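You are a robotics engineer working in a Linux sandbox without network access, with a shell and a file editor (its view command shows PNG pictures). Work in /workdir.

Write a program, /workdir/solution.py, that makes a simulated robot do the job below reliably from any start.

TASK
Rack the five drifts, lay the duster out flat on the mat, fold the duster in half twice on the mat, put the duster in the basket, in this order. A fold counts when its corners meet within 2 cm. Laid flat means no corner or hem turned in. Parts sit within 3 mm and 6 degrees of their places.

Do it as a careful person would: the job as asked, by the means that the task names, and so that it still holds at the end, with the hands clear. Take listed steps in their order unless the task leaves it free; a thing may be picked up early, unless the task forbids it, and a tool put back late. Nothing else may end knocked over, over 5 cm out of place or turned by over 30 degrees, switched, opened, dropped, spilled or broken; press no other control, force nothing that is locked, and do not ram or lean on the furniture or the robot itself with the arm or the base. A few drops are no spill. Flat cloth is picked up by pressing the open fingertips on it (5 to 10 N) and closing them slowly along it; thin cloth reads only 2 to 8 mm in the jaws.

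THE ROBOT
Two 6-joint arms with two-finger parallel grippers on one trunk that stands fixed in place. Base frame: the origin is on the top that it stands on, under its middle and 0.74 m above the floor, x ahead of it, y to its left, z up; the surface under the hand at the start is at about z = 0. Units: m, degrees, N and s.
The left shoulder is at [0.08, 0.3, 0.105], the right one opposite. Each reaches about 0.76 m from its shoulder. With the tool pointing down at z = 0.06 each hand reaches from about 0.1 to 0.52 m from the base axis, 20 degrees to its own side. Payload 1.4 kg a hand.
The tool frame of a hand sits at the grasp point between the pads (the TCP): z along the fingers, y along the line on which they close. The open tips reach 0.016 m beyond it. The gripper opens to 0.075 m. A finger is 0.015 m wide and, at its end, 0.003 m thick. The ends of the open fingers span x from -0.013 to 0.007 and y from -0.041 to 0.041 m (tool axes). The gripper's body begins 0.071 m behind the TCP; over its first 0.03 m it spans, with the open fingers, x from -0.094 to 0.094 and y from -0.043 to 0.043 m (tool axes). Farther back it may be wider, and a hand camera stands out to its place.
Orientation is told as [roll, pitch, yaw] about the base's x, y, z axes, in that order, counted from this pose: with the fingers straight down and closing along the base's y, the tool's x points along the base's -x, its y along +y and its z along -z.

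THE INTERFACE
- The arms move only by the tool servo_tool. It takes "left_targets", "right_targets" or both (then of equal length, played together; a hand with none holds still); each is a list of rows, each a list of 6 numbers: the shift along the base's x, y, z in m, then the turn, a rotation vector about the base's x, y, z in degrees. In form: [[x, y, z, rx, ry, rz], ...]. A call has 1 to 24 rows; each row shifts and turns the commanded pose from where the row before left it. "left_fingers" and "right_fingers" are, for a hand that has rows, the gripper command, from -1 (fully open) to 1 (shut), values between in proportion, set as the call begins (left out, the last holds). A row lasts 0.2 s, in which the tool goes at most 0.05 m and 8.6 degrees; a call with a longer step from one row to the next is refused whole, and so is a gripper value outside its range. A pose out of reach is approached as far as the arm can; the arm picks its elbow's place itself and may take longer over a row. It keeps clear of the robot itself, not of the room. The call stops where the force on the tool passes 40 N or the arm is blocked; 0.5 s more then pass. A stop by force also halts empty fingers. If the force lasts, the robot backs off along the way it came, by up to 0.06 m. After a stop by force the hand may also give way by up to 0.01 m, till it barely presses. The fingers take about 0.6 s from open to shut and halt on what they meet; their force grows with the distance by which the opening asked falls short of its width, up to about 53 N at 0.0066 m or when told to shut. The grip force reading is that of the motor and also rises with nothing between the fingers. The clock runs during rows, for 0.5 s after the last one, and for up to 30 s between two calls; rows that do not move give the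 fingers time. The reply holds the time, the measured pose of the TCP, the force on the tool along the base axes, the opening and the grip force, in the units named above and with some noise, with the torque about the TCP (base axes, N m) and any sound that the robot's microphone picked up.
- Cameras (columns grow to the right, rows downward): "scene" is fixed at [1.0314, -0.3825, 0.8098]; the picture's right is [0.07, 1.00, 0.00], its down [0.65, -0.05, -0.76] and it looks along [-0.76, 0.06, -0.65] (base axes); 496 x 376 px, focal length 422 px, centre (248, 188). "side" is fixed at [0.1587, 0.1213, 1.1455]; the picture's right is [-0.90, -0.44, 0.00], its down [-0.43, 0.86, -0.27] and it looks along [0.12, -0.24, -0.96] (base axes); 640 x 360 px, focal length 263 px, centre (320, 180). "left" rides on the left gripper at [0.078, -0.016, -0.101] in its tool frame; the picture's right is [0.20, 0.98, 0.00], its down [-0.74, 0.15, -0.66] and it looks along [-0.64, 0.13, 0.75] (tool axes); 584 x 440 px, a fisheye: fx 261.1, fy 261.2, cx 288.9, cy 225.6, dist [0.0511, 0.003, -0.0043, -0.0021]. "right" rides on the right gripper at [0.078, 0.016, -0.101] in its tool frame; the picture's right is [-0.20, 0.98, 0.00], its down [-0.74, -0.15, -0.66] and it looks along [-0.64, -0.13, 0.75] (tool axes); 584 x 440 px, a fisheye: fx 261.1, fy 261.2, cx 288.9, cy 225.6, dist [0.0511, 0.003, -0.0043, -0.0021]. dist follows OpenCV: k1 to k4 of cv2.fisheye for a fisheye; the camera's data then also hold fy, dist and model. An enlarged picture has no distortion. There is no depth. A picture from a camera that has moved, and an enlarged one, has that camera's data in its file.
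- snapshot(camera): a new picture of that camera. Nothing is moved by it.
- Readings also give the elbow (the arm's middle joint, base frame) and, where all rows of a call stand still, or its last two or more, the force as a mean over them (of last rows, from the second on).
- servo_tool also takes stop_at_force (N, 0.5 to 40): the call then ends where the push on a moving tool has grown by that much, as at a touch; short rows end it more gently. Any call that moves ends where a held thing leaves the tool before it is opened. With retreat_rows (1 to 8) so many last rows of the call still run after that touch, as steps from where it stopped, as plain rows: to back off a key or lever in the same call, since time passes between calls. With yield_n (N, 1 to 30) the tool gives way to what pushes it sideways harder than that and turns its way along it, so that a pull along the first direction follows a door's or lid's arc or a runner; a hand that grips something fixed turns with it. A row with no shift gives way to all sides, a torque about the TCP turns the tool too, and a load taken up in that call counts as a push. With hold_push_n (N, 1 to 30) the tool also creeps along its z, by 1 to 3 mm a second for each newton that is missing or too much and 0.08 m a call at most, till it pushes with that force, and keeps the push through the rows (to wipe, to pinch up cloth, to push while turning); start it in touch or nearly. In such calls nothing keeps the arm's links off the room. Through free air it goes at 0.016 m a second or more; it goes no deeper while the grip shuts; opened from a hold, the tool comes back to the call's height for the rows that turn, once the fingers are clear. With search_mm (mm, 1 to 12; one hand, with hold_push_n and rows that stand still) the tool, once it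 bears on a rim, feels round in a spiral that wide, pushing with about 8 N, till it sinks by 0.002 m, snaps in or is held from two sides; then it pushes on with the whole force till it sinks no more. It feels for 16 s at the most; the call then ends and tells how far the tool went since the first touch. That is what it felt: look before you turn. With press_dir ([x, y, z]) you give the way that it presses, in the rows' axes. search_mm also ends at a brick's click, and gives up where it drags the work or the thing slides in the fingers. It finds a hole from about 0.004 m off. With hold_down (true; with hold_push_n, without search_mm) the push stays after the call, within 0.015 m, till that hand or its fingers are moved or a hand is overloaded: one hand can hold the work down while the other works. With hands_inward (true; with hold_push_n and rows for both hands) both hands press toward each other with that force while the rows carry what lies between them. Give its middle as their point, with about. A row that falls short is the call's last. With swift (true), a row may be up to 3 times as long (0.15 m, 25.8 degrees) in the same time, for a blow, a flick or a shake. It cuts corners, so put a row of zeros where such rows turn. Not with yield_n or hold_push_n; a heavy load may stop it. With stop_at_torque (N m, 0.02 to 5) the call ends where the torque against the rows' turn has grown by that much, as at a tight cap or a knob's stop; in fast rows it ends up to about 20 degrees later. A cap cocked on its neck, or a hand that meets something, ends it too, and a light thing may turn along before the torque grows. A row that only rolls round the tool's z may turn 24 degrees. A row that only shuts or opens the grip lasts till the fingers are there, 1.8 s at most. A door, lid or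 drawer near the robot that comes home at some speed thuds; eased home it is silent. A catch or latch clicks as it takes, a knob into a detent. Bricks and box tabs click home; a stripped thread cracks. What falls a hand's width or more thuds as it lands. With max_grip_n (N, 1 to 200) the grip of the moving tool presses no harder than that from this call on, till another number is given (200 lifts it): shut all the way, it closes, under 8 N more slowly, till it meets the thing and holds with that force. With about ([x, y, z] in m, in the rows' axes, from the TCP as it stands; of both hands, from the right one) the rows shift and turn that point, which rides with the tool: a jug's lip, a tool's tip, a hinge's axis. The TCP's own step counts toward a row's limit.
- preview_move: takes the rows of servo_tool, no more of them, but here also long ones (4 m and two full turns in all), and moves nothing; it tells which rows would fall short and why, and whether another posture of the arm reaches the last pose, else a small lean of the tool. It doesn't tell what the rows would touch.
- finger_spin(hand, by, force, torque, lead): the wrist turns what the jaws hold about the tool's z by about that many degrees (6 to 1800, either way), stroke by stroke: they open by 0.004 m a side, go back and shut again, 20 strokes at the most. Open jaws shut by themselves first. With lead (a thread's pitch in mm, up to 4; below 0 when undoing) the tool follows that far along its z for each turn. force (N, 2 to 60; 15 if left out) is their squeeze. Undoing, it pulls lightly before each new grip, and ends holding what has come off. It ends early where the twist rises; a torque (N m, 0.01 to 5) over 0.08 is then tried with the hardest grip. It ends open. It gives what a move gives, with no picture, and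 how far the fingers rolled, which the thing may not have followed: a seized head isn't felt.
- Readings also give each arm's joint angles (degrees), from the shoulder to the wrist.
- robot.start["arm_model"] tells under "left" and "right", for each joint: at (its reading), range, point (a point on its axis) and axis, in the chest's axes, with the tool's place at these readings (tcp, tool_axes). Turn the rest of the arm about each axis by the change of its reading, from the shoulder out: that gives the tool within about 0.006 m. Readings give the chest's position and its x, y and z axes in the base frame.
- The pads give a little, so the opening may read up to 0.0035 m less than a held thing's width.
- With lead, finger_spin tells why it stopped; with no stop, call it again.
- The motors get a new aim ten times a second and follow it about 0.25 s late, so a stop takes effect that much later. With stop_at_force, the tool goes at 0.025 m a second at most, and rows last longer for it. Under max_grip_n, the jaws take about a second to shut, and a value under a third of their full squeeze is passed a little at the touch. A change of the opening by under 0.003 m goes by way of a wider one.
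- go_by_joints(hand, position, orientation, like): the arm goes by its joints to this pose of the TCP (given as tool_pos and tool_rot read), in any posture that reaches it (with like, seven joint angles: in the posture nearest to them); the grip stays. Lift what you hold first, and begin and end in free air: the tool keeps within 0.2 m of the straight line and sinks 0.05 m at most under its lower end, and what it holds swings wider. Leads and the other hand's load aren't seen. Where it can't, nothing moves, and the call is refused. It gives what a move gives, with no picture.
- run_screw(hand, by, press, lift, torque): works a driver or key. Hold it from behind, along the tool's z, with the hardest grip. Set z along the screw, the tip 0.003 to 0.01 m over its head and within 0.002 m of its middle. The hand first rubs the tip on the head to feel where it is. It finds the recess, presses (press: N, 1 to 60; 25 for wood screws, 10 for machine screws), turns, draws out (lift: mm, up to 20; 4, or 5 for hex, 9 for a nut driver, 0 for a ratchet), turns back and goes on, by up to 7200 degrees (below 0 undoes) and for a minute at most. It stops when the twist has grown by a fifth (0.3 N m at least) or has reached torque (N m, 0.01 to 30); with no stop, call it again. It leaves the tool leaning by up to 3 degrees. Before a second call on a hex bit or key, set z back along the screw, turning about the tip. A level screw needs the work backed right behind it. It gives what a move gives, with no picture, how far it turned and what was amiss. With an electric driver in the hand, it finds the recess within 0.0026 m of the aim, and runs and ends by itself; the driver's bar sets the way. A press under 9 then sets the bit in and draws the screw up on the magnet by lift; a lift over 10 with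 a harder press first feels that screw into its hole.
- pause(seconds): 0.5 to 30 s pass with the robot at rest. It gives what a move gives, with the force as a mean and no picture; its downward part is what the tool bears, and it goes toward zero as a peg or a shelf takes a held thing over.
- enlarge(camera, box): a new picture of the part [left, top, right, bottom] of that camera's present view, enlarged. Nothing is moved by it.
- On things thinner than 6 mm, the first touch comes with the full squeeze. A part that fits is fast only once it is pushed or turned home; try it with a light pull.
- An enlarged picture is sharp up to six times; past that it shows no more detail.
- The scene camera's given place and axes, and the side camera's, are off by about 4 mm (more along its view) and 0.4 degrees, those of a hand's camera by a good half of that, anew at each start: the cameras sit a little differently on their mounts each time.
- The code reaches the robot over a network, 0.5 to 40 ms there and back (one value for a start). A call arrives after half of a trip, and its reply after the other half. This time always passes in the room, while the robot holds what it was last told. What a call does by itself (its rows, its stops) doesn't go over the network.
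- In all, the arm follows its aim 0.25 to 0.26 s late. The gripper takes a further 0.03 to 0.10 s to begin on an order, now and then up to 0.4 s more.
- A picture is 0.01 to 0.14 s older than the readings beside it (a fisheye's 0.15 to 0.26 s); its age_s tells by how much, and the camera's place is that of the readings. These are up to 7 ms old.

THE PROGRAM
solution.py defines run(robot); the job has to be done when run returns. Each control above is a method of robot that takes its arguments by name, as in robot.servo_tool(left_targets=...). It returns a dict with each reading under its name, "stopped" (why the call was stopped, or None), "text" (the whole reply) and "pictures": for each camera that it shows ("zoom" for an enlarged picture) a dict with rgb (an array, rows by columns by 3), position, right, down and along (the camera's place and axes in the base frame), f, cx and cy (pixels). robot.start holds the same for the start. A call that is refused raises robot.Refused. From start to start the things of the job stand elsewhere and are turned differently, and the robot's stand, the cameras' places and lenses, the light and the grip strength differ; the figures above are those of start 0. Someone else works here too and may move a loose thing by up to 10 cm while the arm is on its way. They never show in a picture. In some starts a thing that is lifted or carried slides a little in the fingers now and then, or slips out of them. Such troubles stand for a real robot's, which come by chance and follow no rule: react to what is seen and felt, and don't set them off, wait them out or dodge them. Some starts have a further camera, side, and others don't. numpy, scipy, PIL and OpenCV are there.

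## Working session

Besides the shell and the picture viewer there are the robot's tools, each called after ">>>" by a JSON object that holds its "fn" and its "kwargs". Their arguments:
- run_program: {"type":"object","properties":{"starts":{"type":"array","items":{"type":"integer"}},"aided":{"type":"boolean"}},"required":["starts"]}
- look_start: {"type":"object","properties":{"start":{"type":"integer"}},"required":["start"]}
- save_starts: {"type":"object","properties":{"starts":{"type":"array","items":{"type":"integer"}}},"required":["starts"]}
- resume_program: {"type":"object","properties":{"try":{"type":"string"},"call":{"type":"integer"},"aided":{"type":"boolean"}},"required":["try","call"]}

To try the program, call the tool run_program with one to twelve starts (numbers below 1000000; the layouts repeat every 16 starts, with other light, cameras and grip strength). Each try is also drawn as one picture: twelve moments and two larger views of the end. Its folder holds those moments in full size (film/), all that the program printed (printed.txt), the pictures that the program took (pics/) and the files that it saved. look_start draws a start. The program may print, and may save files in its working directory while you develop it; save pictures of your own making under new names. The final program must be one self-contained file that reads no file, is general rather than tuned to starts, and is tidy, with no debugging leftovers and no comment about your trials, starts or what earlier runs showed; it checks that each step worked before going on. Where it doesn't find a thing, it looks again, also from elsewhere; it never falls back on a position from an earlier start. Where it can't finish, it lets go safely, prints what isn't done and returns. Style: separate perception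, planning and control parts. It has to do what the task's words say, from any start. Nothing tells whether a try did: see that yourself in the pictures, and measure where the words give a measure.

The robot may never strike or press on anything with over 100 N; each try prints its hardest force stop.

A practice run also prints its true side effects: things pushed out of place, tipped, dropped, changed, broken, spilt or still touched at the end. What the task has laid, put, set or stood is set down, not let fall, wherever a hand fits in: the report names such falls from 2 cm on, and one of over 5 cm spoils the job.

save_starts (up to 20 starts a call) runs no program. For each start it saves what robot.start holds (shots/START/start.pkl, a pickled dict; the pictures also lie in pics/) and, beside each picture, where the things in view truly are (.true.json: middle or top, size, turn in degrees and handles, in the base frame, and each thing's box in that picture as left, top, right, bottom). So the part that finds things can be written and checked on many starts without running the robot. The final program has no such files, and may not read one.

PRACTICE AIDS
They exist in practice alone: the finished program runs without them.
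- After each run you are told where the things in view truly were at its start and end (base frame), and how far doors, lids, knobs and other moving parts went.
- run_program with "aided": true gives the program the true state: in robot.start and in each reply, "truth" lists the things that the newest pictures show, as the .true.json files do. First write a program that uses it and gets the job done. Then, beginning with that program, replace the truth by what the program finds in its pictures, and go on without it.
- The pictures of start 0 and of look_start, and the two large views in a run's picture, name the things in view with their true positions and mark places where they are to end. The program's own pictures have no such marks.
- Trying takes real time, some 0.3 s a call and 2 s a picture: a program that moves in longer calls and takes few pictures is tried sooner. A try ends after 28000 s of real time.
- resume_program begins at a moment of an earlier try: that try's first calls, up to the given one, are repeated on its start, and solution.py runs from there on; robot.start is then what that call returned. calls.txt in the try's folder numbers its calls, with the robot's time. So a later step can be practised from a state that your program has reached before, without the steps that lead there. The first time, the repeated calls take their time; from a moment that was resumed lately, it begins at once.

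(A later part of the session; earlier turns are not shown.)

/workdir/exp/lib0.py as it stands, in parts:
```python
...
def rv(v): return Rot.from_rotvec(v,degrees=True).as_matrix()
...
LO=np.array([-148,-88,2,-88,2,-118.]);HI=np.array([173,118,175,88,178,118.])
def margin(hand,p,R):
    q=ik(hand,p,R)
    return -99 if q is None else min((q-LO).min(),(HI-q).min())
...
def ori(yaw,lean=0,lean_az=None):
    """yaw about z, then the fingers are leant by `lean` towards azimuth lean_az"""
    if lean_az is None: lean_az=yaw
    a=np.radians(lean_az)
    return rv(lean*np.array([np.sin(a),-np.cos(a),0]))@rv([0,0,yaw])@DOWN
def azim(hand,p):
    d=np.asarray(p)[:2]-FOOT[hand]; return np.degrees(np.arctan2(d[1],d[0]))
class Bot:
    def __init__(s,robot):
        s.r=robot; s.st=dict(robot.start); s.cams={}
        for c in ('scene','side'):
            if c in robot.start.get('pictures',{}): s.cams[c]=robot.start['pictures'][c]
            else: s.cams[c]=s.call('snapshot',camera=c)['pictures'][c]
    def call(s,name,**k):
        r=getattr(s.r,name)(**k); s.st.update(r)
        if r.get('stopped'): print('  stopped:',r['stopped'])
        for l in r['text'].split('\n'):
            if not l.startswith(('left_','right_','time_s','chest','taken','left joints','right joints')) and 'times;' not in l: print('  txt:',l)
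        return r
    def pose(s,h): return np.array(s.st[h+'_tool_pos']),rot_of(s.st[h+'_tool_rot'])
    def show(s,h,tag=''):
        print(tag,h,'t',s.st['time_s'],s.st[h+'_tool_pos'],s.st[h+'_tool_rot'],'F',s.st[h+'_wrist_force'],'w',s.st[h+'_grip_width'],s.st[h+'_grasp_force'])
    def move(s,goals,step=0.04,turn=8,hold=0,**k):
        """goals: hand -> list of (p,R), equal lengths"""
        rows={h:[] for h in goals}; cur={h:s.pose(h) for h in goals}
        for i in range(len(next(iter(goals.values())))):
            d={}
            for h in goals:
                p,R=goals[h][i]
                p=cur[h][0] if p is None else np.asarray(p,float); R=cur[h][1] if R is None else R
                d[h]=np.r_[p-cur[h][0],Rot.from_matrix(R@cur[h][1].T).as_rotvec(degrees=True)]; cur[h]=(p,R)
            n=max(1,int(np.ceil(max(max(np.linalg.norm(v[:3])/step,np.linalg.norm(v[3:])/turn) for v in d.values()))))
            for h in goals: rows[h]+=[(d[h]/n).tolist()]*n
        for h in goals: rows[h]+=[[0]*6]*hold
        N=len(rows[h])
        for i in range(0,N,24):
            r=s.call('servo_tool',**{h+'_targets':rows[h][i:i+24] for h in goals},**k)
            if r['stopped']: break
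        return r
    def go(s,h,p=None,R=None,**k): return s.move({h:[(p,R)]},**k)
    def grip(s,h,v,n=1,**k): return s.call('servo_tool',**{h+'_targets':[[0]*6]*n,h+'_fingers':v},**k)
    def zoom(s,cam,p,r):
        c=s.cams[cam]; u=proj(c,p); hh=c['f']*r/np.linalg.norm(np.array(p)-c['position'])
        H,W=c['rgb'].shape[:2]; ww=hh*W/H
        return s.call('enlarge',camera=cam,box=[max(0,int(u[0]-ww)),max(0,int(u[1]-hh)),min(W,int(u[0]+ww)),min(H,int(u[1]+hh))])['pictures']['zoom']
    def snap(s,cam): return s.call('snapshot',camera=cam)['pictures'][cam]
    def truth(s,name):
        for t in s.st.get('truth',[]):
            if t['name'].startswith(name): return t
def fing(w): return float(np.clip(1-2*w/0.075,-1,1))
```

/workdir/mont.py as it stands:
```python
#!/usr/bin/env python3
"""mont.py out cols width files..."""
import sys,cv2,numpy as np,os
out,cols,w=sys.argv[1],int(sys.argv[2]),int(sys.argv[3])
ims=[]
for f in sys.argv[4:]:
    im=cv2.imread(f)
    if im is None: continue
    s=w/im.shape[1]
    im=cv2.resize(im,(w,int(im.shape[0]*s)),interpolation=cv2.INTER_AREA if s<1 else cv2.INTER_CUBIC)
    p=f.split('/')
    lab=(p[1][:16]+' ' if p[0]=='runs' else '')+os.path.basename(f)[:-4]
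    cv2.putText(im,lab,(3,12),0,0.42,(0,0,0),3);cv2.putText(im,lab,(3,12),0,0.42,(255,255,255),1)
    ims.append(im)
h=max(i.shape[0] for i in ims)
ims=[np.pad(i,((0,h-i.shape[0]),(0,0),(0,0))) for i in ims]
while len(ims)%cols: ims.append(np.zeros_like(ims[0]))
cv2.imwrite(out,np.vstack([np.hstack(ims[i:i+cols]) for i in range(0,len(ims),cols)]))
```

```bash
cd /workdir && python3 - <<'EOF'
s=open('exp/lib0.py').read()
s=s.replace("s.r=robot; s.st=dict(robot.start); s.cams={}","s.r=robot; s.st=dict(robot.start); s.cams={}; s.cmd={h:s.pose(h) for h in ('left','right') if h+'_tool_pos' in s.st}; s.log=[]; s.t0=time.time()\n        if len(s.cmd)<2: s.call('pause',seconds=0.5); s.cmd={h:s.pose(h) for h in ('left','right')}")
s=s.replace("cur={h:s.pose(h) for h in goals}","cur={h:s.cmd[h] for h in goals}")
s=s.replace("""            if r['stopped']: break
        return r""","""            if r['stopped'] or 'out of reach' in r['text']:
                cur={h:s.pose(h) for h in goals}; break
        s.cmd.update(cur)
        return r""")
s=s.replace("r=getattr(s.r,name)(**k); s.st.update(r)","r=getattr(s.r,name)(**k); s.st.update(r); s.log.append((name,k,{a:v for a,v in r.items() if a!='pictures'},time.time()-s.t0)); pickle.dump(s.log,open('log.pkl','wb'))")
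s=s.replace("print(tag,h,'t',s.st['time_s'],","print(tag,h,'t',s.st['time_s'],'real',round(time.time()-s.t0),")
s+='''
def cloth(b,tag=''):
    t=b.truth('duster'); print(tag,'cloth',t['own_corners'],t['lies_open'],t['top_z']); return np.array(t['own_corners'])
'''
open('exp/lib0.py','w').write(s)
EOF
cat > exp/e2.py <<'EOF'
def run(robot):
    b=Bot(robot); h='right'
    C=cloth(b); mid=np.array(b.truth('duster')['centre']); my=b.truth('mat')['top'][1]
    c=C[2]; az=azim(h,c)
    p0=b.pose(h)[0]
    b.move({h:[([p0[0]*0.5+0.15,p0[1]*0.5+0.5*c[1],0.16],ori(0.5*azim(h,p0),20)),([mid[0]+0.07,mid[1],0.17],ori(0,12))]})
    b.call('enlarge',camera='right',box=[140,0,440,300])
    b.zoom('scene',mid,0.1)
    b.go(h,[c[0]-0.01,c[1],0.11],ori(az))
    b.grip(h,fing(0.045))
    b.go(h,[c[0]-0.01,c[1],max(0.008,c[2]-0.01)],step=0.02,hold=1); b.show(h,'down')
    b.snap('right')
    b.grip(h,1); b.show(h,'shut')
    b.snap('right')
    b.move({h:[([c[0],c[1],0.1],ori(az)),([0.32,my,0.25],ori(0,40)),([0.3,my,0.48],ori(0,75))]},hold=2); b.show(h,'up')
    b.zoom('scene',[0.3,my,0.27],0.27); cloth(b)
    b.snap('right')
    b.move({h:[([0.28,my+0.15,0.42],ori(20,70)),([0.28,my+0.05,0.25],ori(0,40)),([0.28,my-0.1,0.1],ori(-20,15)),([0.28,my-0.2,0.035],ori(-30,0))]},hold=1); b.show(h,'laid')
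    b.grip(h,-1)
    b.move({h:[([0.28,my-0.2,0.12],ori(-30,0)),([0.35,my,0.22],ori(0,18))]})
    b.zoom('scene',[0.28,my,0.0],0.2); cloth(b)
    b.snap('right')
EOF
cat exp/lib0.py exp/e2.py > solution.py
```

```text
(no output)
```

>>> {"fn": "run_program", "kwargs": {"starts": [0,1,5,14], "aided": true}}

```text
start 0: the program ran to its end; ended at 21 s after 17 calls; force stops 0; side effects: none; picture: runs/004_start0/film.png
truly, at the start (base frame, m): red bearing drift middle [0.374, -0.584, 0.025], turned 97.0 degrees; purple bearing drift middle [0.332, -0.723, 0.025], turned -88.0 degrees; blue bearing drift middle [0.398, -0.682, 0.025], turned 71.0 degrees; green bearing drift middle [0.266, -0.802, 0.025], turned 97.0 degrees; orange bearing drift middle [0.333, -0.641, 0.025], turned 67.0 degrees; duster middle [0.264, -0.317, 0.024], its own corners [[0.204, -0.342, 0.004], [0.159, -0.279, 0.004], [0.282, -0.331, 0.051], [0.293, -0.395, 0.004]], 20% lying open; mat top [0.22, -0.3, 0.003], turned 90.0 degrees; cloth basket top [0.241, 0.1, 0.004], turned 77.0 degrees; clipboard middle [-0.105, -0.72, 0.009], turned 176.0 degrees; basket middle [0.241, 0.1, 0.02], turned 77.0 degrees
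truly, at the end (base frame, m): red bearing drift middle [0.374, -0.584, 0.025], turned 97.0 degrees; purple bearing drift middle [0.332, -0.723, 0.025], turned -88.0 degrees; blue bearing drift middle [0.398, -0.682, 0.025], turned 71.0 degrees; green bearing drift middle [0.266, -0.802, 0.025], turned 97.0 degrees; orange bearing drift middle [0.333, -0.641, 0.025], turned 67.0 degrees; duster middle [0.311, -0.341, 0.019], its own corners [[0.305, -0.221, 0.004], [0.349, -0.189, 0.015], [0.202, -0.404, 0.004], [0.314, -0.368, 0.004]], 36% lying open; mat top [0.22, -0.3, 0.003], turned 90.0 degrees; cloth basket top [0.241, 0.1, 0.004], turned 77.0 degrees; basket middle [0.241, 0.1, 0.02], turned 77.0 degrees
 cloth [[0.204, -0.342, 0.004], [0.159, -0.279, 0.004], [0.282, -0.331, 0.051], [0.293, -0.395, 0.004]] 0.2 0.065
down right t 6.8 real 5 [0.2705, -0.3284, 0.0501] [0.9, -0.3, -6.9] F [0.3, -0.1, 1.3] w 0.0451 0.1
shut right t 8.6 real 8 [0.2726, -0.3289, 0.049] [0.8, -0.6, -7.0] F [-0.1, 0.9, 1.2] w 0.0018 52.9
up right t 12.4 real 14 [0.3007, -0.3021, 0.4821] [-2.9, -75.4, 2.4] F [0.6, 1.2, -3.2] w 0.0018 53.2
 cloth [[0.351, -0.328, 0.158], [0.345, -0.258, 0.178], [0.321, -0.343, 0.368], [0.315, -0.329, 0.342]] 0.1 0.494
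laid right t 17.0 real 22 [0.2766, -0.4931, 0.0359] [0.6, 0.3, -30.3] F [-2.8, 2.8, -0.4] w 0.0016 52.6
 cloth [[0.305, -0.221, 0.004], [0.349, -0.189, 0.015], [0.202, -0.404, 0.004], [0.314, -0.368, 0.004]] 0.36 0.05

start 1: the program ran to its end; ended at 18 s after 17 calls; force stops 0; side effects: none; picture: runs/004_start1/film.png
truly, at the start (base frame, m): red bearing drift middle [0.152, -0.767, 0.025], turned -18.0 degrees; purple bearing drift middle [0.293, -0.684, 0.025], turned -36.0 degrees; blue bearing drift middle [0.386, -0.652, 0.025], turned -118.0 degrees; green bearing drift middle [0.416, -0.795, 0.025], turned 64.0 degrees; orange bearing drift middle [0.275, -0.807, 0.025], turned 154.0 degrees; duster middle [0.312, -0.309, 0.023], its own corners [[0.254, -0.363, 0.004], [0.213, -0.281, 0.007], [0.404, -0.32, 0.004], [0.34, -0.403, 0.004]], 23% lying open; mat top [0.22, -0.3, 0.003], turned 90.0 degrees; cloth basket top [0.254, 0.107, 0.004], turned 85.0 degrees; basket middle [0.254, 0.107, 0.02], turned 85.0 degrees
truly, at the end (base frame, m): red bearing drift middle [0.152, -0.767, 0.025], turned -18.0 degrees; purple bearing drift middle [0.293, -0.684, 0.025], turned -36.0 degrees; blue bearing drift middle [0.386, -0.652, 0.025], turned -118.0 degrees; green bearing drift middle [0.416, -0.795, 0.025], turned 64.0 degrees; orange bearing drift middle [0.275, -0.807, 0.025], turned 154.0 degrees; duster middle [0.285, -0.332, 0.021], its own corners [[0.257, -0.181, 0.004], [0.36, -0.255, 0.004], [0.255, -0.461, 0.004], [0.345, -0.333, 0.004]], 31% lying open; mat top [0.22, -0.3, 0.003], turned 90.0 degrees; cloth basket top [0.254, 0.107, 0.004], turned 85.0 degrees; basket middle [0.254, 0.107, 0.02],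 turned 85.0 degrees
 cloth [[0.254, -0.363, 0.004], [0.213, -0.281, 0.007], [0.404, -0.32, 0.004], [0.34, -0.403, 0.004]] 0.23 0.069
down right t 5.3 real 6 [0.3903, -0.3182, 0.0215] [0.4, 0.3, -2.6] F [0.2, -0.9, 7.2] w 0.045 0.1
shut right t 6.2 real 8 [0.3874, -0.316, 0.0219] [0.9, 1.0, -2.9] F [-1.6, 0.4, 4.3] w 0.0015 53.4
up right t 10.1 real 17 [0.3025, -0.2995, 0.4813] [0.2, -75.5, 0.3] F [-0.7, -2.7, -0.3] w 0.0015 53.0
 cloth [[0.297, -0.269, 0.115], [0.399, -0.264, 0.198], [0.291, -0.33, 0.469], [0.34, -0.346, 0.263]] 0.11 0.502
laid right t 14.6 real 25 [0.2757, -0.4939, 0.0341] [0.2, 0.4, -30.2] F [-1.3, 1.6, 1.0] w 0.0015 52.8
 cloth [[0.257, -0.181, 0.004], [0.36, -0.255, 0.004], [0.255, -0.461, 0.004], [0.345, -0.333, 0.004]] 0.31 0.056

start 5: the program ran to its end; ended at 23 s after 17 calls; force stops 0; side effects: none; picture: runs/004_start5/film.png
truly, at the start (base frame, m): red bearing drift middle [0.303, -0.796, 0.025], turned 114.0 degrees; purple bearing drift middle [0.31, -0.596, 0.025], turned 24.0 degrees; blue bearing drift middle [0.359, -0.728, 0.025], turned 174.0 degrees; green bearing drift middle [0.236, -0.771, 0.025], turned -70.0 degrees; orange bearing drift middle [0.414, -0.582, 0.025], turned -89.0 degrees; duster middle [0.223, -0.235, 0.024], its own corners [[0.18, -0.305, 0.004], [0.126, -0.223, 0.006], [0.292, -0.244, 0.032], [0.317, -0.277, 0.02]], 20% lying open; mat top [0.22, -0.3, 0.003], turned 90.0 degrees; cloth basket top [0.271, 0.073, 0.004], turned 88.0 degrees; basket middle [0.271, 0.073, 0.02], turned 88.0 degrees
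truly, at the end (base frame, m): red bearing drift middle [0.303, -0.796, 0.025], turned 114.0 degrees; purple bearing drift middle [0.31, -0.596, 0.025], turned 24.0 degrees; blue bearing drift middle [0.359, -0.728, 0.025], turned 174.0 degrees; green bearing drift middle [0.236, -0.771, 0.025], turned -70.0 degrees; orange bearing drift middle [0.414, -0.582, 0.025], turned -89.0 degrees; duster middle [0.273, -0.363, 0.02], its own corners [[0.304, -0.24, 0.007], [0.329, -0.223, 0.008], [0.305, -0.505, 0.02], [0.194, -0.382, 0.006]], 32% lying open; mat top [0.22, -0.3, 0.003], turned 90.0 degrees; cloth basket top [0.271, 0.073, 0.004], turned 88.0 degrees; basket middle [0.271, 0.073, 0.02], turned 88.0 degrees
 cloth [[0.18, -0.305, 0.004], [0.126, -0.223, 0.006], [0.292, -0.244, 0.032], [0.317, -0.277, 0.02]] 0.2 0.074
down right t 5.3 real 6 [0.2813, -0.244, 0.0299] [-0.7, 0.0, 13.1] F [-0.5, 1.1, 1.7] w 0.0449 0.3
shut right t 10.9 real 16 [0.2809, -0.243, 0.0288] [-0.2, -0.1, 13.1] F [-0.7, 0.9, 2.6] w 0.0043 10.9
up right t 14.6 real 22 [0.3014, -0.2991, 0.4803] [2.1, -75.4, -2.4] F [-0.4, 1.9, -4.5] w 0.0043 9.2
 cloth [[0.281, -0.291, 0.156], [0.387, -0.271, 0.201], [0.311, -0.298, 0.502], [0.321, -0.332, 0.34]] 0.09 0.503
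laid right t 19.1 real 31 [0.277, -0.4923, 0.0339] [0.5, 0.7, -30.7] F [-2.2, 1.3, -0.1] w 0.0043 9.3
 cloth [[0.304, -0.24, 0.007], [0.329, -0.223, 0.008], [0.305, -0.505, 0.02], [0.194, -0.382, 0.006]] 0.32 0.061

start 14: the program ran to its end; ended at 20 s after 17 calls; force stops 0; side effects: none; picture: runs/004_start14/film.png
truly, at the start (base frame, m): red bearing drift middle [0.308, -0.616, 0.025], turned 38.0 degrees; purple bearing drift middle [0.416, -0.674, 0.025], turned -29.0 degrees; blue bearing drift middle [0.393, -0.52, 0.025], turned -152.0 degrees; green bearing drift middle [0.255, -0.71, 0.025], turned 17.0 degrees; orange bearing drift middle [0.345, -0.49, 0.025], turned 84.0 degrees; duster middle [0.292, -0.185, 0.027], its own corners [[0.247, -0.233, 0.004], [0.2, -0.158, 0.004], [0.343, -0.204, 0.055], [0.34, -0.279, 0.004]], 19% lying open; mat top [0.22, -0.2, 0.003], turned 90.0 degrees; cloth basket top [0.302, 0.218, 0.004], turned 92.0 degrees; basket middle [0.302, 0.218, 0.02], turned 92.0 degrees; clipboard middle [-0.105, -0.62, 0.009], turned 176.0 degrees
truly, at the end (base frame, m): red bearing drift middle [0.308, -0.616, 0.025], turned 38.0 degrees; purple bearing drift middle [0.416, -0.674, 0.025], turned -29.0 degrees; blue bearing drift middle [0.393, -0.52, 0.025], turned -152.0 degrees; green bearing drift middle [0.255, -0.71, 0.025], turned 17.0 degrees; orange bearing drift middle [0.345, -0.49, 0.025], turned 84.0 degrees; duster middle [0.302, -0.237, 0.013], its own corners [[0.289, -0.085, 0.004], [0.326, -0.081, 0.004], [0.238, -0.289, 0.005], [0.37, -0.295, 0.004]], 38% lying open; mat top [0.22, -0.2, 0.003], turned 90.0 degrees; cloth basket top [0.302, 0.218, 0.004], turned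 92.0 degrees; basket middle [0.302, 0.218, 0.02], turned 92.0 degrees
 cloth [[0.247, -0.233, 0.004], [0.2, -0.158, 0.004], [0.343, -0.204, 0.055], [0.34, -0.279, 0.004]] 0.19 0.083
down right t 6.8 real 4 [0.3343, -0.2023, 0.0551] [-1.0, -1.0, 18.4] F [-0.2, 0.0, 2.2] w 0.045 0.0
shut right t 7.9 real 7 [0.3348, -0.2023, 0.0549] [-1.0, -1.2, 18.8] F [0.2, 1.2, 1.9] w 0.0018 59.1
up right t 11.6 real 13 [0.2998, -0.196, 0.4799] [3.7, -74.5, -2.7] F [0.7, -1.4, -3.9] w 0.0016 58.7
 cloth [[0.344, -0.225, 0.149], [0.401, -0.152, 0.163], [0.271, -0.212, 0.348], [0.35, -0.151, 0.36]] 0.13 0.491
laid right t 16.2 real 22 [0.2731, -0.3963, 0.0337] [-1.0, 1.3, -30.2] F [-2.0, 0.5, 0.0] w 0.0016 58.5
 cloth [[0.289, -0.085, 0.004], [0.326, -0.081, 0.004], [0.238, -0.289, 0.005], [0.37, -0.295, 0.004]] 0.38 0.043
```

```bash
cd /workdir; ls runs; for d in runs/00[4-7]*; do echo $d; cat $d/printed.txt; done
```

```text
002_start0
003_start0
004_start0
004_start1
004_start14
004_start5
runs/004_start0
 cloth [[0.204, -0.342, 0.004], [0.159, -0.279, 0.004], [0.282, -0.331, 0.051], [0.293, -0.395, 0.004]] 0.2 0.065
down right t 6.8 real 5 [0.2705, -0.3284, 0.0501] [0.9, -0.3, -6.9] F [0.3, -0.1, 1.3] w 0.0451 0.1
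shut right t 8.6 real 8 [0.2726, -0.3289, 0.049] [0.8, -0.6, -7.0] F [-0.1, 0.9, 1.2] w 0.0018 52.9
up right t 12.4 real 14 [0.3007, -0.3021, 0.4821] [-2.9, -75.4, 2.4] F [0.6, 1.2, -3.2] w 0.0018 53.2
 cloth [[0.351, -0.328, 0.158], [0.345, -0.258, 0.178], [0.321, -0.343, 0.368], [0.315, -0.329, 0.342]] 0.1 0.494
laid right t 17.0 real 22 [0.2766, -0.4931, 0.0359] [0.6, 0.3, -30.3] F [-2.8, 2.8, -0.4] w 0.0016 52.6
 cloth [[0.305, -0.221, 0.004], [0.349, -0.189, 0.015], [0.202, -0.404, 0.004], [0.314, -0.368, 0.004]] 0.36 0.05
runs/004_start1
 cloth [[0.254, -0.363, 0.004], [0.213, -0.281, 0.007], [0.404, -0.32, 0.004], [0.34, -0.403, 0.004]] 0.23 0.069
down right t 5.3 real 6 [0.3903, -0.3182, 0.0215] [0.4, 0.3, -2.6] F [0.2, -0.9, 7.2] w 0.045 0.1
shut right t 6.2 real 8 [0.3874, -0.316, 0.0219] [0.9, 1.0, -2.9] F [-1.6, 0.4, 4.3] w 0.0015 53.4
up right t 10.1 real 17 [0.3025, -0.2995, 0.4813] [0.2, -75.5, 0.3] F [-0.7, -2.7, -0.3] w 0.0015 53.0
 cloth [[0.297, -0.269, 0.115], [0.399, -0.264, 0.198], [0.291, -0.33, 0.469], [0.34, -0.346, 0.263]] 0.11 0.502
laid right t 14.6 real 25 [0.2757, -0.4939, 0.0341] [0.2, 0.4, -30.2] F [-1.3, 1.6, 1.0] w 0.0015 52.8
 cloth [[0.257, -0.181, 0.004], [0.36, -0.255, 0.004], [0.255, -0.461, 0.004], [0.345, -0.333, 0.004]] 0.31 0.056
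runs/004_start14
 cloth [[0.247, -0.233, 0.004], [0.2, -0.158, 0.004], [0.343, -0.204, 0.055], [0.34, -0.279, 0.004]] 0.19 0.083
down right t 6.8 real 4 [0.3343, -0.2023, 0.0551] [-1.0, -1.0, 18.4] F [-0.2, 0.0, 2.2] w 0.045 0.0
shut right t 7.9 real 7 [0.3348, -0.2023, 0.0549] [-1.0, -1.2, 18.8] F [0.2, 1.2, 1.9] w 0.0018 59.1
up right t 11.6 real 13 [0.2998, -0.196, 0.4799] [3.7, -74.5, -2.7] F [0.7, -1.4, -3.9] w 0.0016 58.7
 cloth [[0.344, -0.225, 0.149], [0.401, -0.152, 0.163], [0.271, -0.212, 0.348], [0.35, -0.151, 0.36]] 0.13 0.491
laid right t 16.2 real 22 [0.2731, -0.3963, 0.0337] [-1.0, 1.3, -30.2] F [-2.0, 0.5, 0.0] w 0.0016 58.5
 cloth [[0.289, -0.085, 0.004], [0.326, -0.081, 0.004], [0.238, -0.289, 0.005], [0.37, -0.295, 0.004]] 0.38 0.043
runs/004_start5
 cloth [[0.18, -0.305, 0.004], [0.126, -0.223, 0.006], [0.292, -0.244, 0.032], [0.317, -0.277, 0.02]] 0.2 0.074
down right t 5.3 real 6 [0.2813, -0.244, 0.0299] [-0.7, 0.0, 13.1] F [-0.5, 1.1, 1.7] w 0.0449 0.3
shut right t 10.9 real 16 [0.2809, -0.243, 0.0288] [-0.2, -0.1, 13.1] F [-0.7, 0.9, 2.6] w 0.0043 10.9
up right t 14.6 real 22 [0.3014, -0.2991, 0.4803] [2.1, -75.4, -2.4] F [-0.4, 1.9, -4.5] w 0.0043 9.2
 cloth [[0.281, -0.291, 0.156], [0.387, -0.271, 0.201], [0.311, -0.298, 0.502], [0.321, -0.332, 0.34]] 0.09 0.503
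laid right t 19.1 real 31 [0.277, -0.4923, 0.0339] [0.5, 0.7, -30.7] F [-2.2, 1.3, -0.1] w 0.0043 9.3
 cloth [[0.304, -0.24, 0.007], [0.329, -0.223, 0.008], [0.305, -0.505, 0.02], [0.194, -0.382, 0.006]] 0.32 0.061
```

```bash
cd /workdir; ./mont.py my/m.png 4 480 $(ls runs/004_start1/pics/*.png | grep -v 000_) $(ls runs/004_start14/pics/*.png | grep -v 000_)
```

```text
(no output)
```

View /workdir/my/m.png

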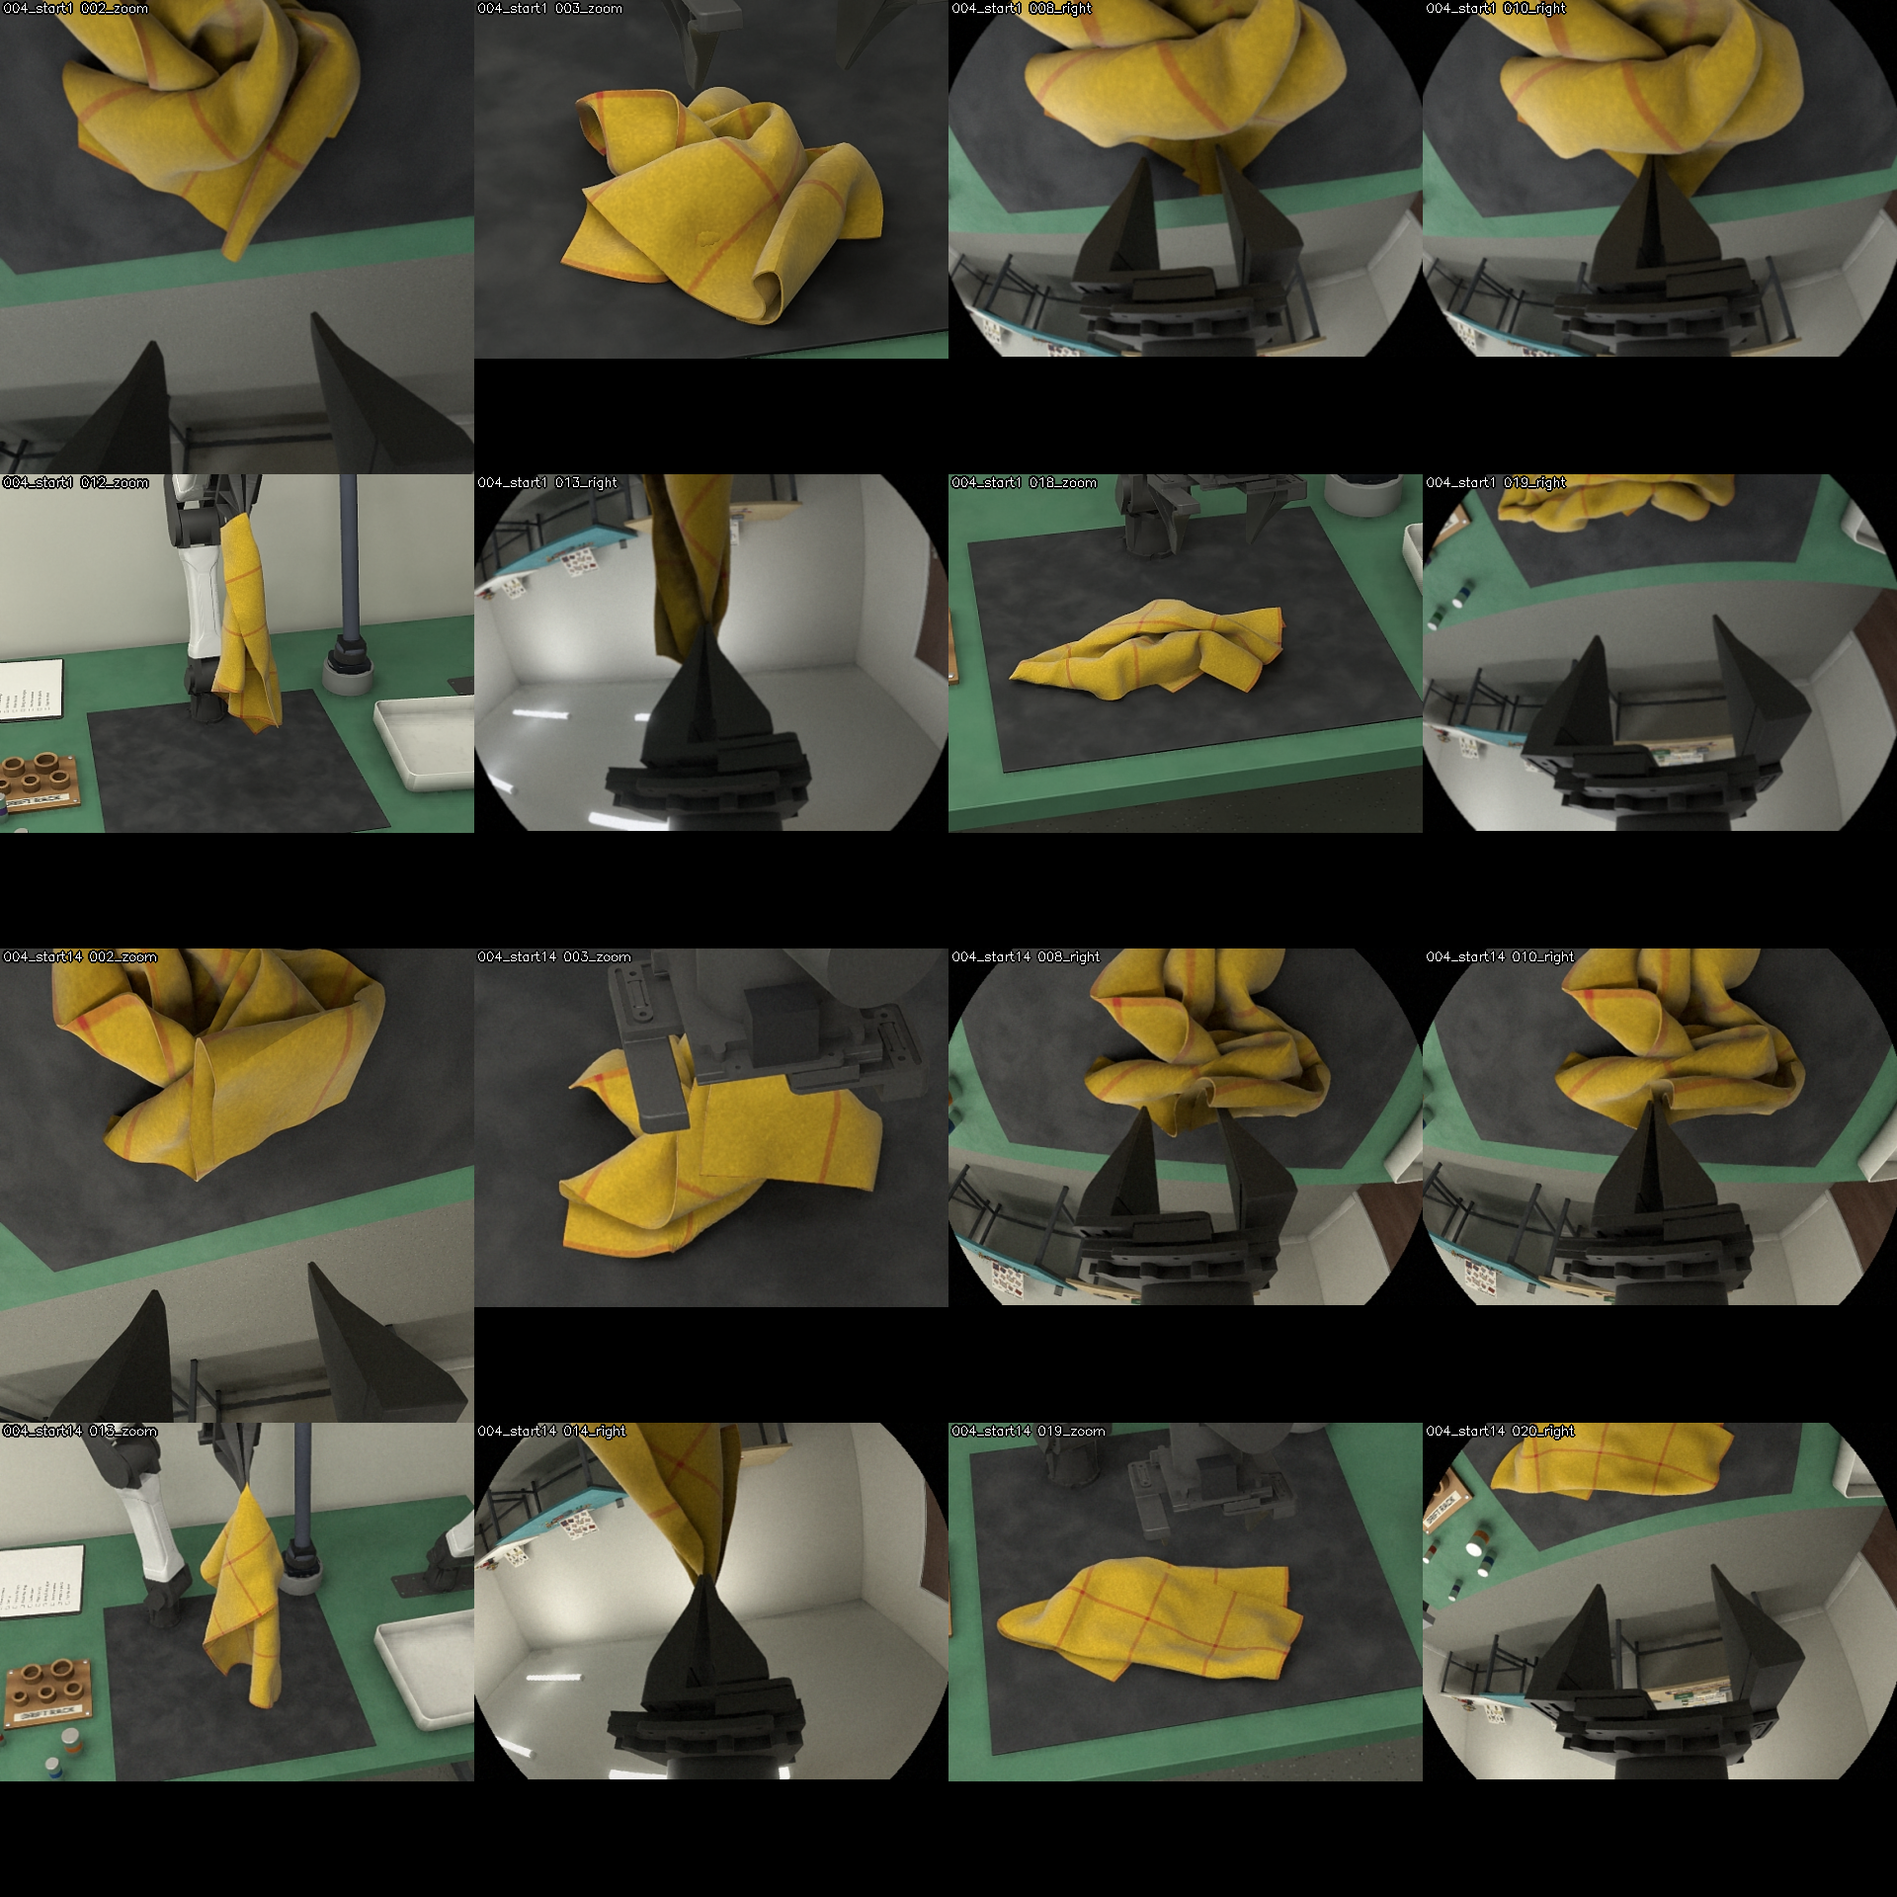

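```bash
cd /workdir && cat >> exp/lib0.py <<'EOF'
LO[2]=22
def leanrot(l,az):
    a=np.radians(az); return rv(l*np.array([np.sin(a),-np.cos(a),0]))
def reach(h,p,R,spare=3):
    az=azim(h,p)
    for l in range(0,121,1):
        Rl=leanrot(l,az)@R
        if margin(h,p,Rl)>=spare: return Rl
    print('UNREACHABLE',h,p); return None
def slerp(A,B,t): return Rot.from_rotvec(t*Rot.from_matrix(B@A.T).as_rotvec()).as_matrix()@A
def travel(b,goals,**k):
    """like move, but leans the hand outward where needed"""
    out={h:[] for h in goals}; cur={h:b.cmd[h] for h in goals}
    for i in range(len(next(iter(goals.values())))):
        g={}
        for h in goals:
            p,R=goals[h][i]; p=cur[h][0] if p is None else np.array(p,float)
            g[h]=(p,reach(h,p,cur[h][1] if R is None else R))
        n=max(1,int(np.ceil(max(max(np.linalg.norm(g[h][0]-cur[h][0])/k.get('step',0.04),np.degrees(Rot.from_matrix(g[h][1]@cur[h][1].T).magnitude())/7) for h in goals))))
        for h in goals:
            for j in range(1,n+1):
                p=cur[h][0]+(g[h][0]-cur[h][0])*j/n
                out[h].append((p,reach(h,p,slerp(cur[h][1],g[h][1],j/n),1.5)))
            cur[h]=g[h]
    k['step']=k.get('step',0.04)*1.01
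    return b.move(out,**k)
def pinch_ori(h,p,close_az,maxlean=35):
    """closing line as near close_az as reach allows"""
    best=None; az=azim(h,p)
    for yaw in np.arange(az-95,az+96,5):
        dev=abs((yaw+90-close_az+90)%180-90)
        for l in range(0,maxlean+1,5):
            R=ori(yaw,l)
            if margin(h,[p[0],p[1],0.035],R)>3:
                c=dev+0.5*l+0.1*abs(yaw-az)
                if best is None or c<best[0]: best=(c,R,yaw,l)
                break
    print('pinch ori',h,best[2:],az)
    return best[1]
def P(xy,z): return np.array([xy[0],xy[1],z])
def pinch(b,spots,w=0.045,z=0.008,hover=0.09):
    """spots: hand->(xy,R)"""
    travel(b,{h:[(P(xy,hover),R)] for h,(xy,R) in spots.items()},**{h+'_fingers':fing(w) for h in spots})
    travel(b,{h:[(P(xy,0.035),R),(P(xy,0.02),R),(P(xy,z),R)] for h,(xy,R) in spots.items()},step=0.02,hold=1)
    for h in spots: b.show(h,'down')
    b.call('servo_tool',**{h+'_targets':[[0]*6]*3 for h in spots},**{h+'_fingers':1 for h in spots})
    for h in spots: b.show(h,'shut')
EOF
cat > exp/e3.py <<'EOF'
def run(robot):
    b=Bot(robot); L,Rr='left','right'
    b.snap('scene'); C=cloth(b); mid=np.array(b.truth('duster')['centre']); my=b.truth('mat')['top'][1]
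    pl=C[0,:2]+np.array([0.008,-0.018]); pr=C[3,:2]+np.array([-0.015,0.0])
    Rl=pinch_ori(L,pl,45); RR=pinch_ori(Rr,pr,90)
    travel(b,{L:[([0.35,0.1,0.15],ori(-35,10)),(P(pl,0.13),Rl)]})
    pinch(b,{L:(pl,Rl),Rr:(pr,RR)},w=0.04)
    b.snap(L); b.snap(Rr)
    yc=-0.26
    A,B=ori(-40),ori(-10)
    travel(b,{L:[(P(pl,0.1),Rl),([0.38,yc+0.09,0.36],A)],Rr:[(P(pr,0.1),RR),([0.38,yc-0.09,0.36],B)]},hold=2)
    b.zoom('scene',[0.38,yc,0.2],0.22); cloth(b)
    for half in np.arange(0.11,0.156,0.005):
        travel(b,{L:[([0.38,yc+half,0.36],None)],Rr:[([0.38,yc-half,0.36],None)]})
        print(round(2*half,3),round(np.linalg.norm(b.pose(L)[0]-b.pose(Rr)[0]),4),b.st['left_wrist_force'],b.st['right_wrist_force'],b.st['left_grip_width'],b.st['right_grip_width'])
        if b.st['right_wrist_force'][1]-b.st['left_wrist_force'][1]>16: break
    b.zoom('scene',[0.38,yc,0.2],0.22); cloth(b)
    b.snap(L); b.snap(Rr)
    half=np.linalg.norm(b.pose(L)[0]-b.pose(Rr)[0])/2-0.004
    way=[(0.46,0.34),(0.45,0.29),(0.40,0.23),(0.3,0.13),(0.2,0.05),(0.165,0.028)]
    travel(b,{L:[([x,yc+half,z],ori(azim(L,[x,yc+half])+5)) for x,z in way],Rr:[([x,yc-half,z],ori(azim(Rr,[x,yc-half])*0.7)) for x,z in way]},step=0.025,hold=1)
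    b.show(L); b.show(Rr)
    b.zoom('scene',[0.28,my,0.0],0.22); cloth(b)
    b.call('servo_tool',left_targets=[[0]*6]*2,right_targets=[[0]*6]*2,left_fingers=fing(0.045),right_fingers=fing(0.045))
    travel(b,{L:[(b.cmd[L][0]+[0,0,0.08],None),([0.25,0.1,0.16],ori(-45))],Rr:[(b.cmd[Rr][0]+[0,0,0.08],None),([0.15,-0.55,0.15],ori(-70))]})
    b.zoom('scene',[0.28,my,0.0],0.2); cloth(b)
    b.zoom('side',[0.28,yc,0.0],0.18)
EOF
cat exp/lib0.py exp/e3.py > solution.py
```

```text
(no output)
```

>>> {"fn": "resume_program", "kwargs": {"try": "004_start14", "call": 17, "aided": true}}

```text
start 14: the program ran to its end; ended at 47 s after 31 calls; force stops 0; side effects: none; picture: runs/005_start14/film.png
truly, at the start (base frame, m): red bearing drift middle [0.308, -0.616, 0.025], turned 38.0 degrees; purple bearing drift middle [0.416, -0.674, 0.025], turned -29.0 degrees; blue bearing drift middle [0.393, -0.52, 0.025], turned -152.0 degrees; green bearing drift middle [0.255, -0.71, 0.025], turned 17.0 degrees; orange bearing drift middle [0.345, -0.49, 0.025], turned 84.0 degrees; duster middle [0.292, -0.185, 0.027], its own corners [[0.247, -0.233, 0.004], [0.2, -0.158, 0.004], [0.343, -0.204, 0.055], [0.34, -0.279, 0.004]], 19% lying open; mat top [0.22, -0.2, 0.003], turned 90.0 degrees; cloth basket top [0.302, 0.218, 0.004], turned 92.0 degrees; basket middle [0.302, 0.218, 0.02], turned 92.0 degrees; clipboard middle [-0.105, -0.62, 0.009], turned 176.0 degrees
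truly, at the end (base frame, m): red bearing drift middle [0.308, -0.616, 0.025], turned 38.0 degrees; purple bearing drift middle [0.416, -0.674, 0.025], turned -29.0 degrees; blue bearing drift middle [0.393, -0.52, 0.025], turned -152.0 degrees; green bearing drift middle [0.255, -0.71, 0.025], turned 17.0 degrees; orange bearing drift middle [0.345, -0.49, 0.025], turned 84.0 degrees; duster middle [0.302, -0.237, 0.013], its own corners [[0.289, -0.085, 0.004], [0.327, -0.079, 0.004], [0.238, -0.289, 0.006], [0.37, -0.295, 0.004]], 38% lying open; mat top [0.22, -0.2, 0.003], turned 90.0 degrees; cloth basket top [0.302, 0.218, 0.004], turned 92.0 degrees; basket middle [0.302, 0.218, 0.02], turned 92.0 degrees; clipboard middle [-0.105, -0.62, 0.009], turned 176.0 degrees
 cloth [[0.289, -0.085, 0.004], [0.326, -0.081, 0.004], [0.238, -0.289, 0.005], [0.37, -0.295, 0.004]] 0.38 0.043
pinch ori left (np.float64(-44.54066869937631), 5) -59.54066869937631
pinch ori right (np.float64(0.9710219310791643), 0) 0.9710219310791676
  txt: left hand out of reach, approached as far as the arm can: row 11 (row 11: the arm would meet the other arm; short by 0.013 m and 1.0 degrees)
down left t 25.7 real 3 [0.295, -0.0972, 0.0244] [0.5, -3.6, -44.0] F [-0.1, -1.2, 9.9] w 0.04 0.0
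down right t 25.7 real 3 [0.3556, -0.2975, 0.0216] [-2.8, -0.3, 0.3] F [-0.9, 0.0, 2.0] w 0.0397 0.1
shut left t 27.0 real 5 [0.2915, -0.103, 0.0248] [-0.7, -4.2, -43.9] F [1.3, -3.2, 10.1] w 0.0 45.4
shut right t 27.0 real 5 [0.3569, -0.2971, 0.0202] [-2.6, -0.5, 0.2] F [-0.5, 1.0, 1.1] w 0.0 45.5
 cloth [[0.289, -0.085, 0.004], [0.327, -0.079, 0.004], [0.238, -0.289, 0.006], [0.37, -0.295, 0.004]] 0.38 0.042
0.22 0.2278 [2.9, -4.2, 4.1] [-1.1, 0.3, -4.9] 0.0 0.0
0.23 0.2316 [2.9, -5.0, 4.5] [-2.7, 1.9, -5.2] 0.0 0.0
0.24 0.2406 [2.3, -4.0, 4.4] [0.3, 0.9, 1.1] 0.0 0.0
0.25 0.2496 [2.6, -4.8, 4.3] [-0.7, 1.1, -0.5] 0.0 0.0
0.26 0.2593 [2.3, -5.2, 4.5] [-1.5, 2.1, -3.0] 0.0 0.0
0.27 0.2692 [1.8, -4.1, 4.3] [-2.8, 1.8, -3.4] 0.0 0.0
0.28 0.2797 [2.4, -4.3, 4.2] [-2.1, 2.5, -4.7] 0.0 0.0
0.29 0.2902 [2.3, -4.4, 3.0] [-2.6, 2.3, -4.9] 0.0 0.0
0.3 0.3007 [3.4, -3.9, 4.0] [-1.4, 2.3, -5.0] 0.0 0.0
0.31 0.3112 [2.5, -3.1, 4.1] [-2.3, 1.9, -4.6] 0.0 0.0
 cloth [[0.289, -0.085, 0.004], [0.327, -0.079, 0.004], [0.238, -0.289, 0.006], [0.37, -0.295, 0.004]] 0.38 0.042
  txt: right hand out of reach, approached as far as the arm can: row 1 (row 1: the arm would meet the robot's body; short by 0.011 m and 2.0 degrees)
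 left t 43.8 real 16 [0.1644, -0.1017, 0.0252] [0.9, 2.8, -69.4] F [0.7, -3.1, 0.6] w 0.0 45.2
 right t 43.8 real 16 [0.1769, -0.4115, 0.0388] [-1.2, 1.5, -31.8] F [2.6, -0.5, -0.5] w 0.0 45.9
 cloth [[0.289, -0.085, 0.004], [0.327, -0.079, 0.004], [0.238, -0.289, 0.006], [0.37, -0.295, 0.004]] 0.38 0.042
 cloth [[0.289, -0.085, 0.004], [0.327, -0.079, 0.004], [0.238, -0.289, 0.006], [0.37, -0.295, 0.004]] 0.38 0.042
```

```bash
cd /workdir && ls runs/005_start14/pics/*.png; ./mont.py my/m.png 3 500 $(ls runs/005_start14/pics/*.png | grep -v 000_ | head -7 | tail -6)
```

```text
runs/005_start14/pics/021_right.png
runs/005_start14/pics/022_scene.png
runs/005_start14/pics/023_side.png
runs/005_start14/pics/024_scene.png
runs/005_start14/pics/030_left.png
runs/005_start14/pics/031_right.png
runs/005_start14/pics/033_zoom.png
runs/005_start14/pics/046_zoom.png
runs/005_start14/pics/047_left.png
runs/005_start14/pics/048_right.png
runs/005_start14/pics/052_zoom.png
runs/005_start14/pics/055_zoom.png
runs/005_start14/pics/056_zoom.png
```

View /workdir/my/m.png

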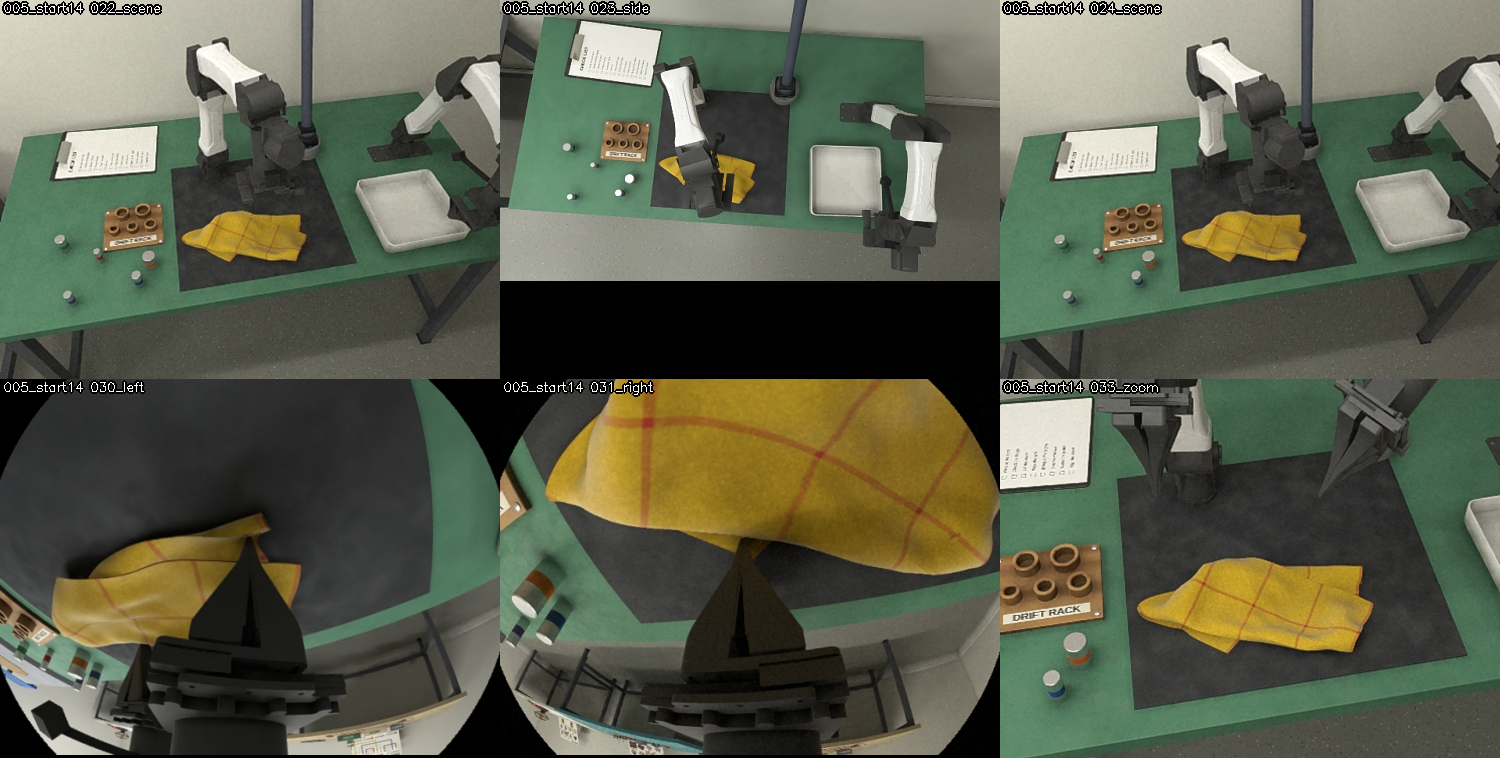

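```bash
cd /workdir && cat > exp/e4.py <<'EOF'
def run(robot):
    b=Bot(robot); L,Rr='left','right'
    b.snap('scene'); C=cloth(b)
    travel(b,{Rr:[([0.3,-0.4,0.13],ori(-20))]})
    travel(b,{L:[([0.35,0.1,0.15],ori(-35,10))]})
    for h,xy,caz in ((Rr,C[3,:2]+np.array([-0.02,0.0]),90),(L,C[0,:2]+np.array([0.008,-0.02]),45),(Rr,np.array([0.335,-0.16]),100)):
        R=pinch_ori(h,xy,caz)
        for w,push,mg in ((0.04,7,200),(0.04,7,20),(0.04,7,6),(0.075,7,200),(0.075,7,6),(0.025,7,6)):
            travel(b,{h:[(P(xy,0.07),R)]},**{h+'_fingers':fing(w)},max_grip_n=200)
            travel(b,{h:[(P(xy,0.035),R),(P(xy,0.02),R)]},step=0.02)
            b.call('servo_tool',**{h+'_targets':[[0]*6]*5},hold_push_n=push); b.show(h,f'{w} {push} {mg} pressed')
            b.call('enlarge',camera=h,box=[170,60,410,300])
            b.call('servo_tool',**{h+'_targets':[[0]*6]*10,h+'_fingers':1},hold_push_n=push,max_grip_n=mg); b.show(h,'   shut')
            b.call('enlarge',camera=h,box=[170,60,410,300])
            b.grip(h,1,max_grip_n=200)
            b.call('servo_tool',**{h+'_targets':[[0,0,0.015,0,0,0]]*4}); b.cmd[h]=(b.pose(h)[0],b.cmd[h][1]); b.show(h,'   lifted')
            if b.st[h+'_grip_width']>0.0004:
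                b.call('enlarge',camera=h,box=[170,60,410,300]); cloth(b)
                travel(b,{h:[(P(xy,0.025),R)]}); b.grip(h,fing(w)); break
        travel(b,{h:[(P(xy,0.1),R),([0.3,-0.45,0.13],ori(-20)) if h==Rr else ([0.35,0.15,0.15],ori(-35,10))]})
    b.zoom('scene',[0.28,-0.2,0.0],0.15); cloth(b)
EOF
cat exp/lib0.py exp/e4.py > solution.py
```

```text
(no output)
```

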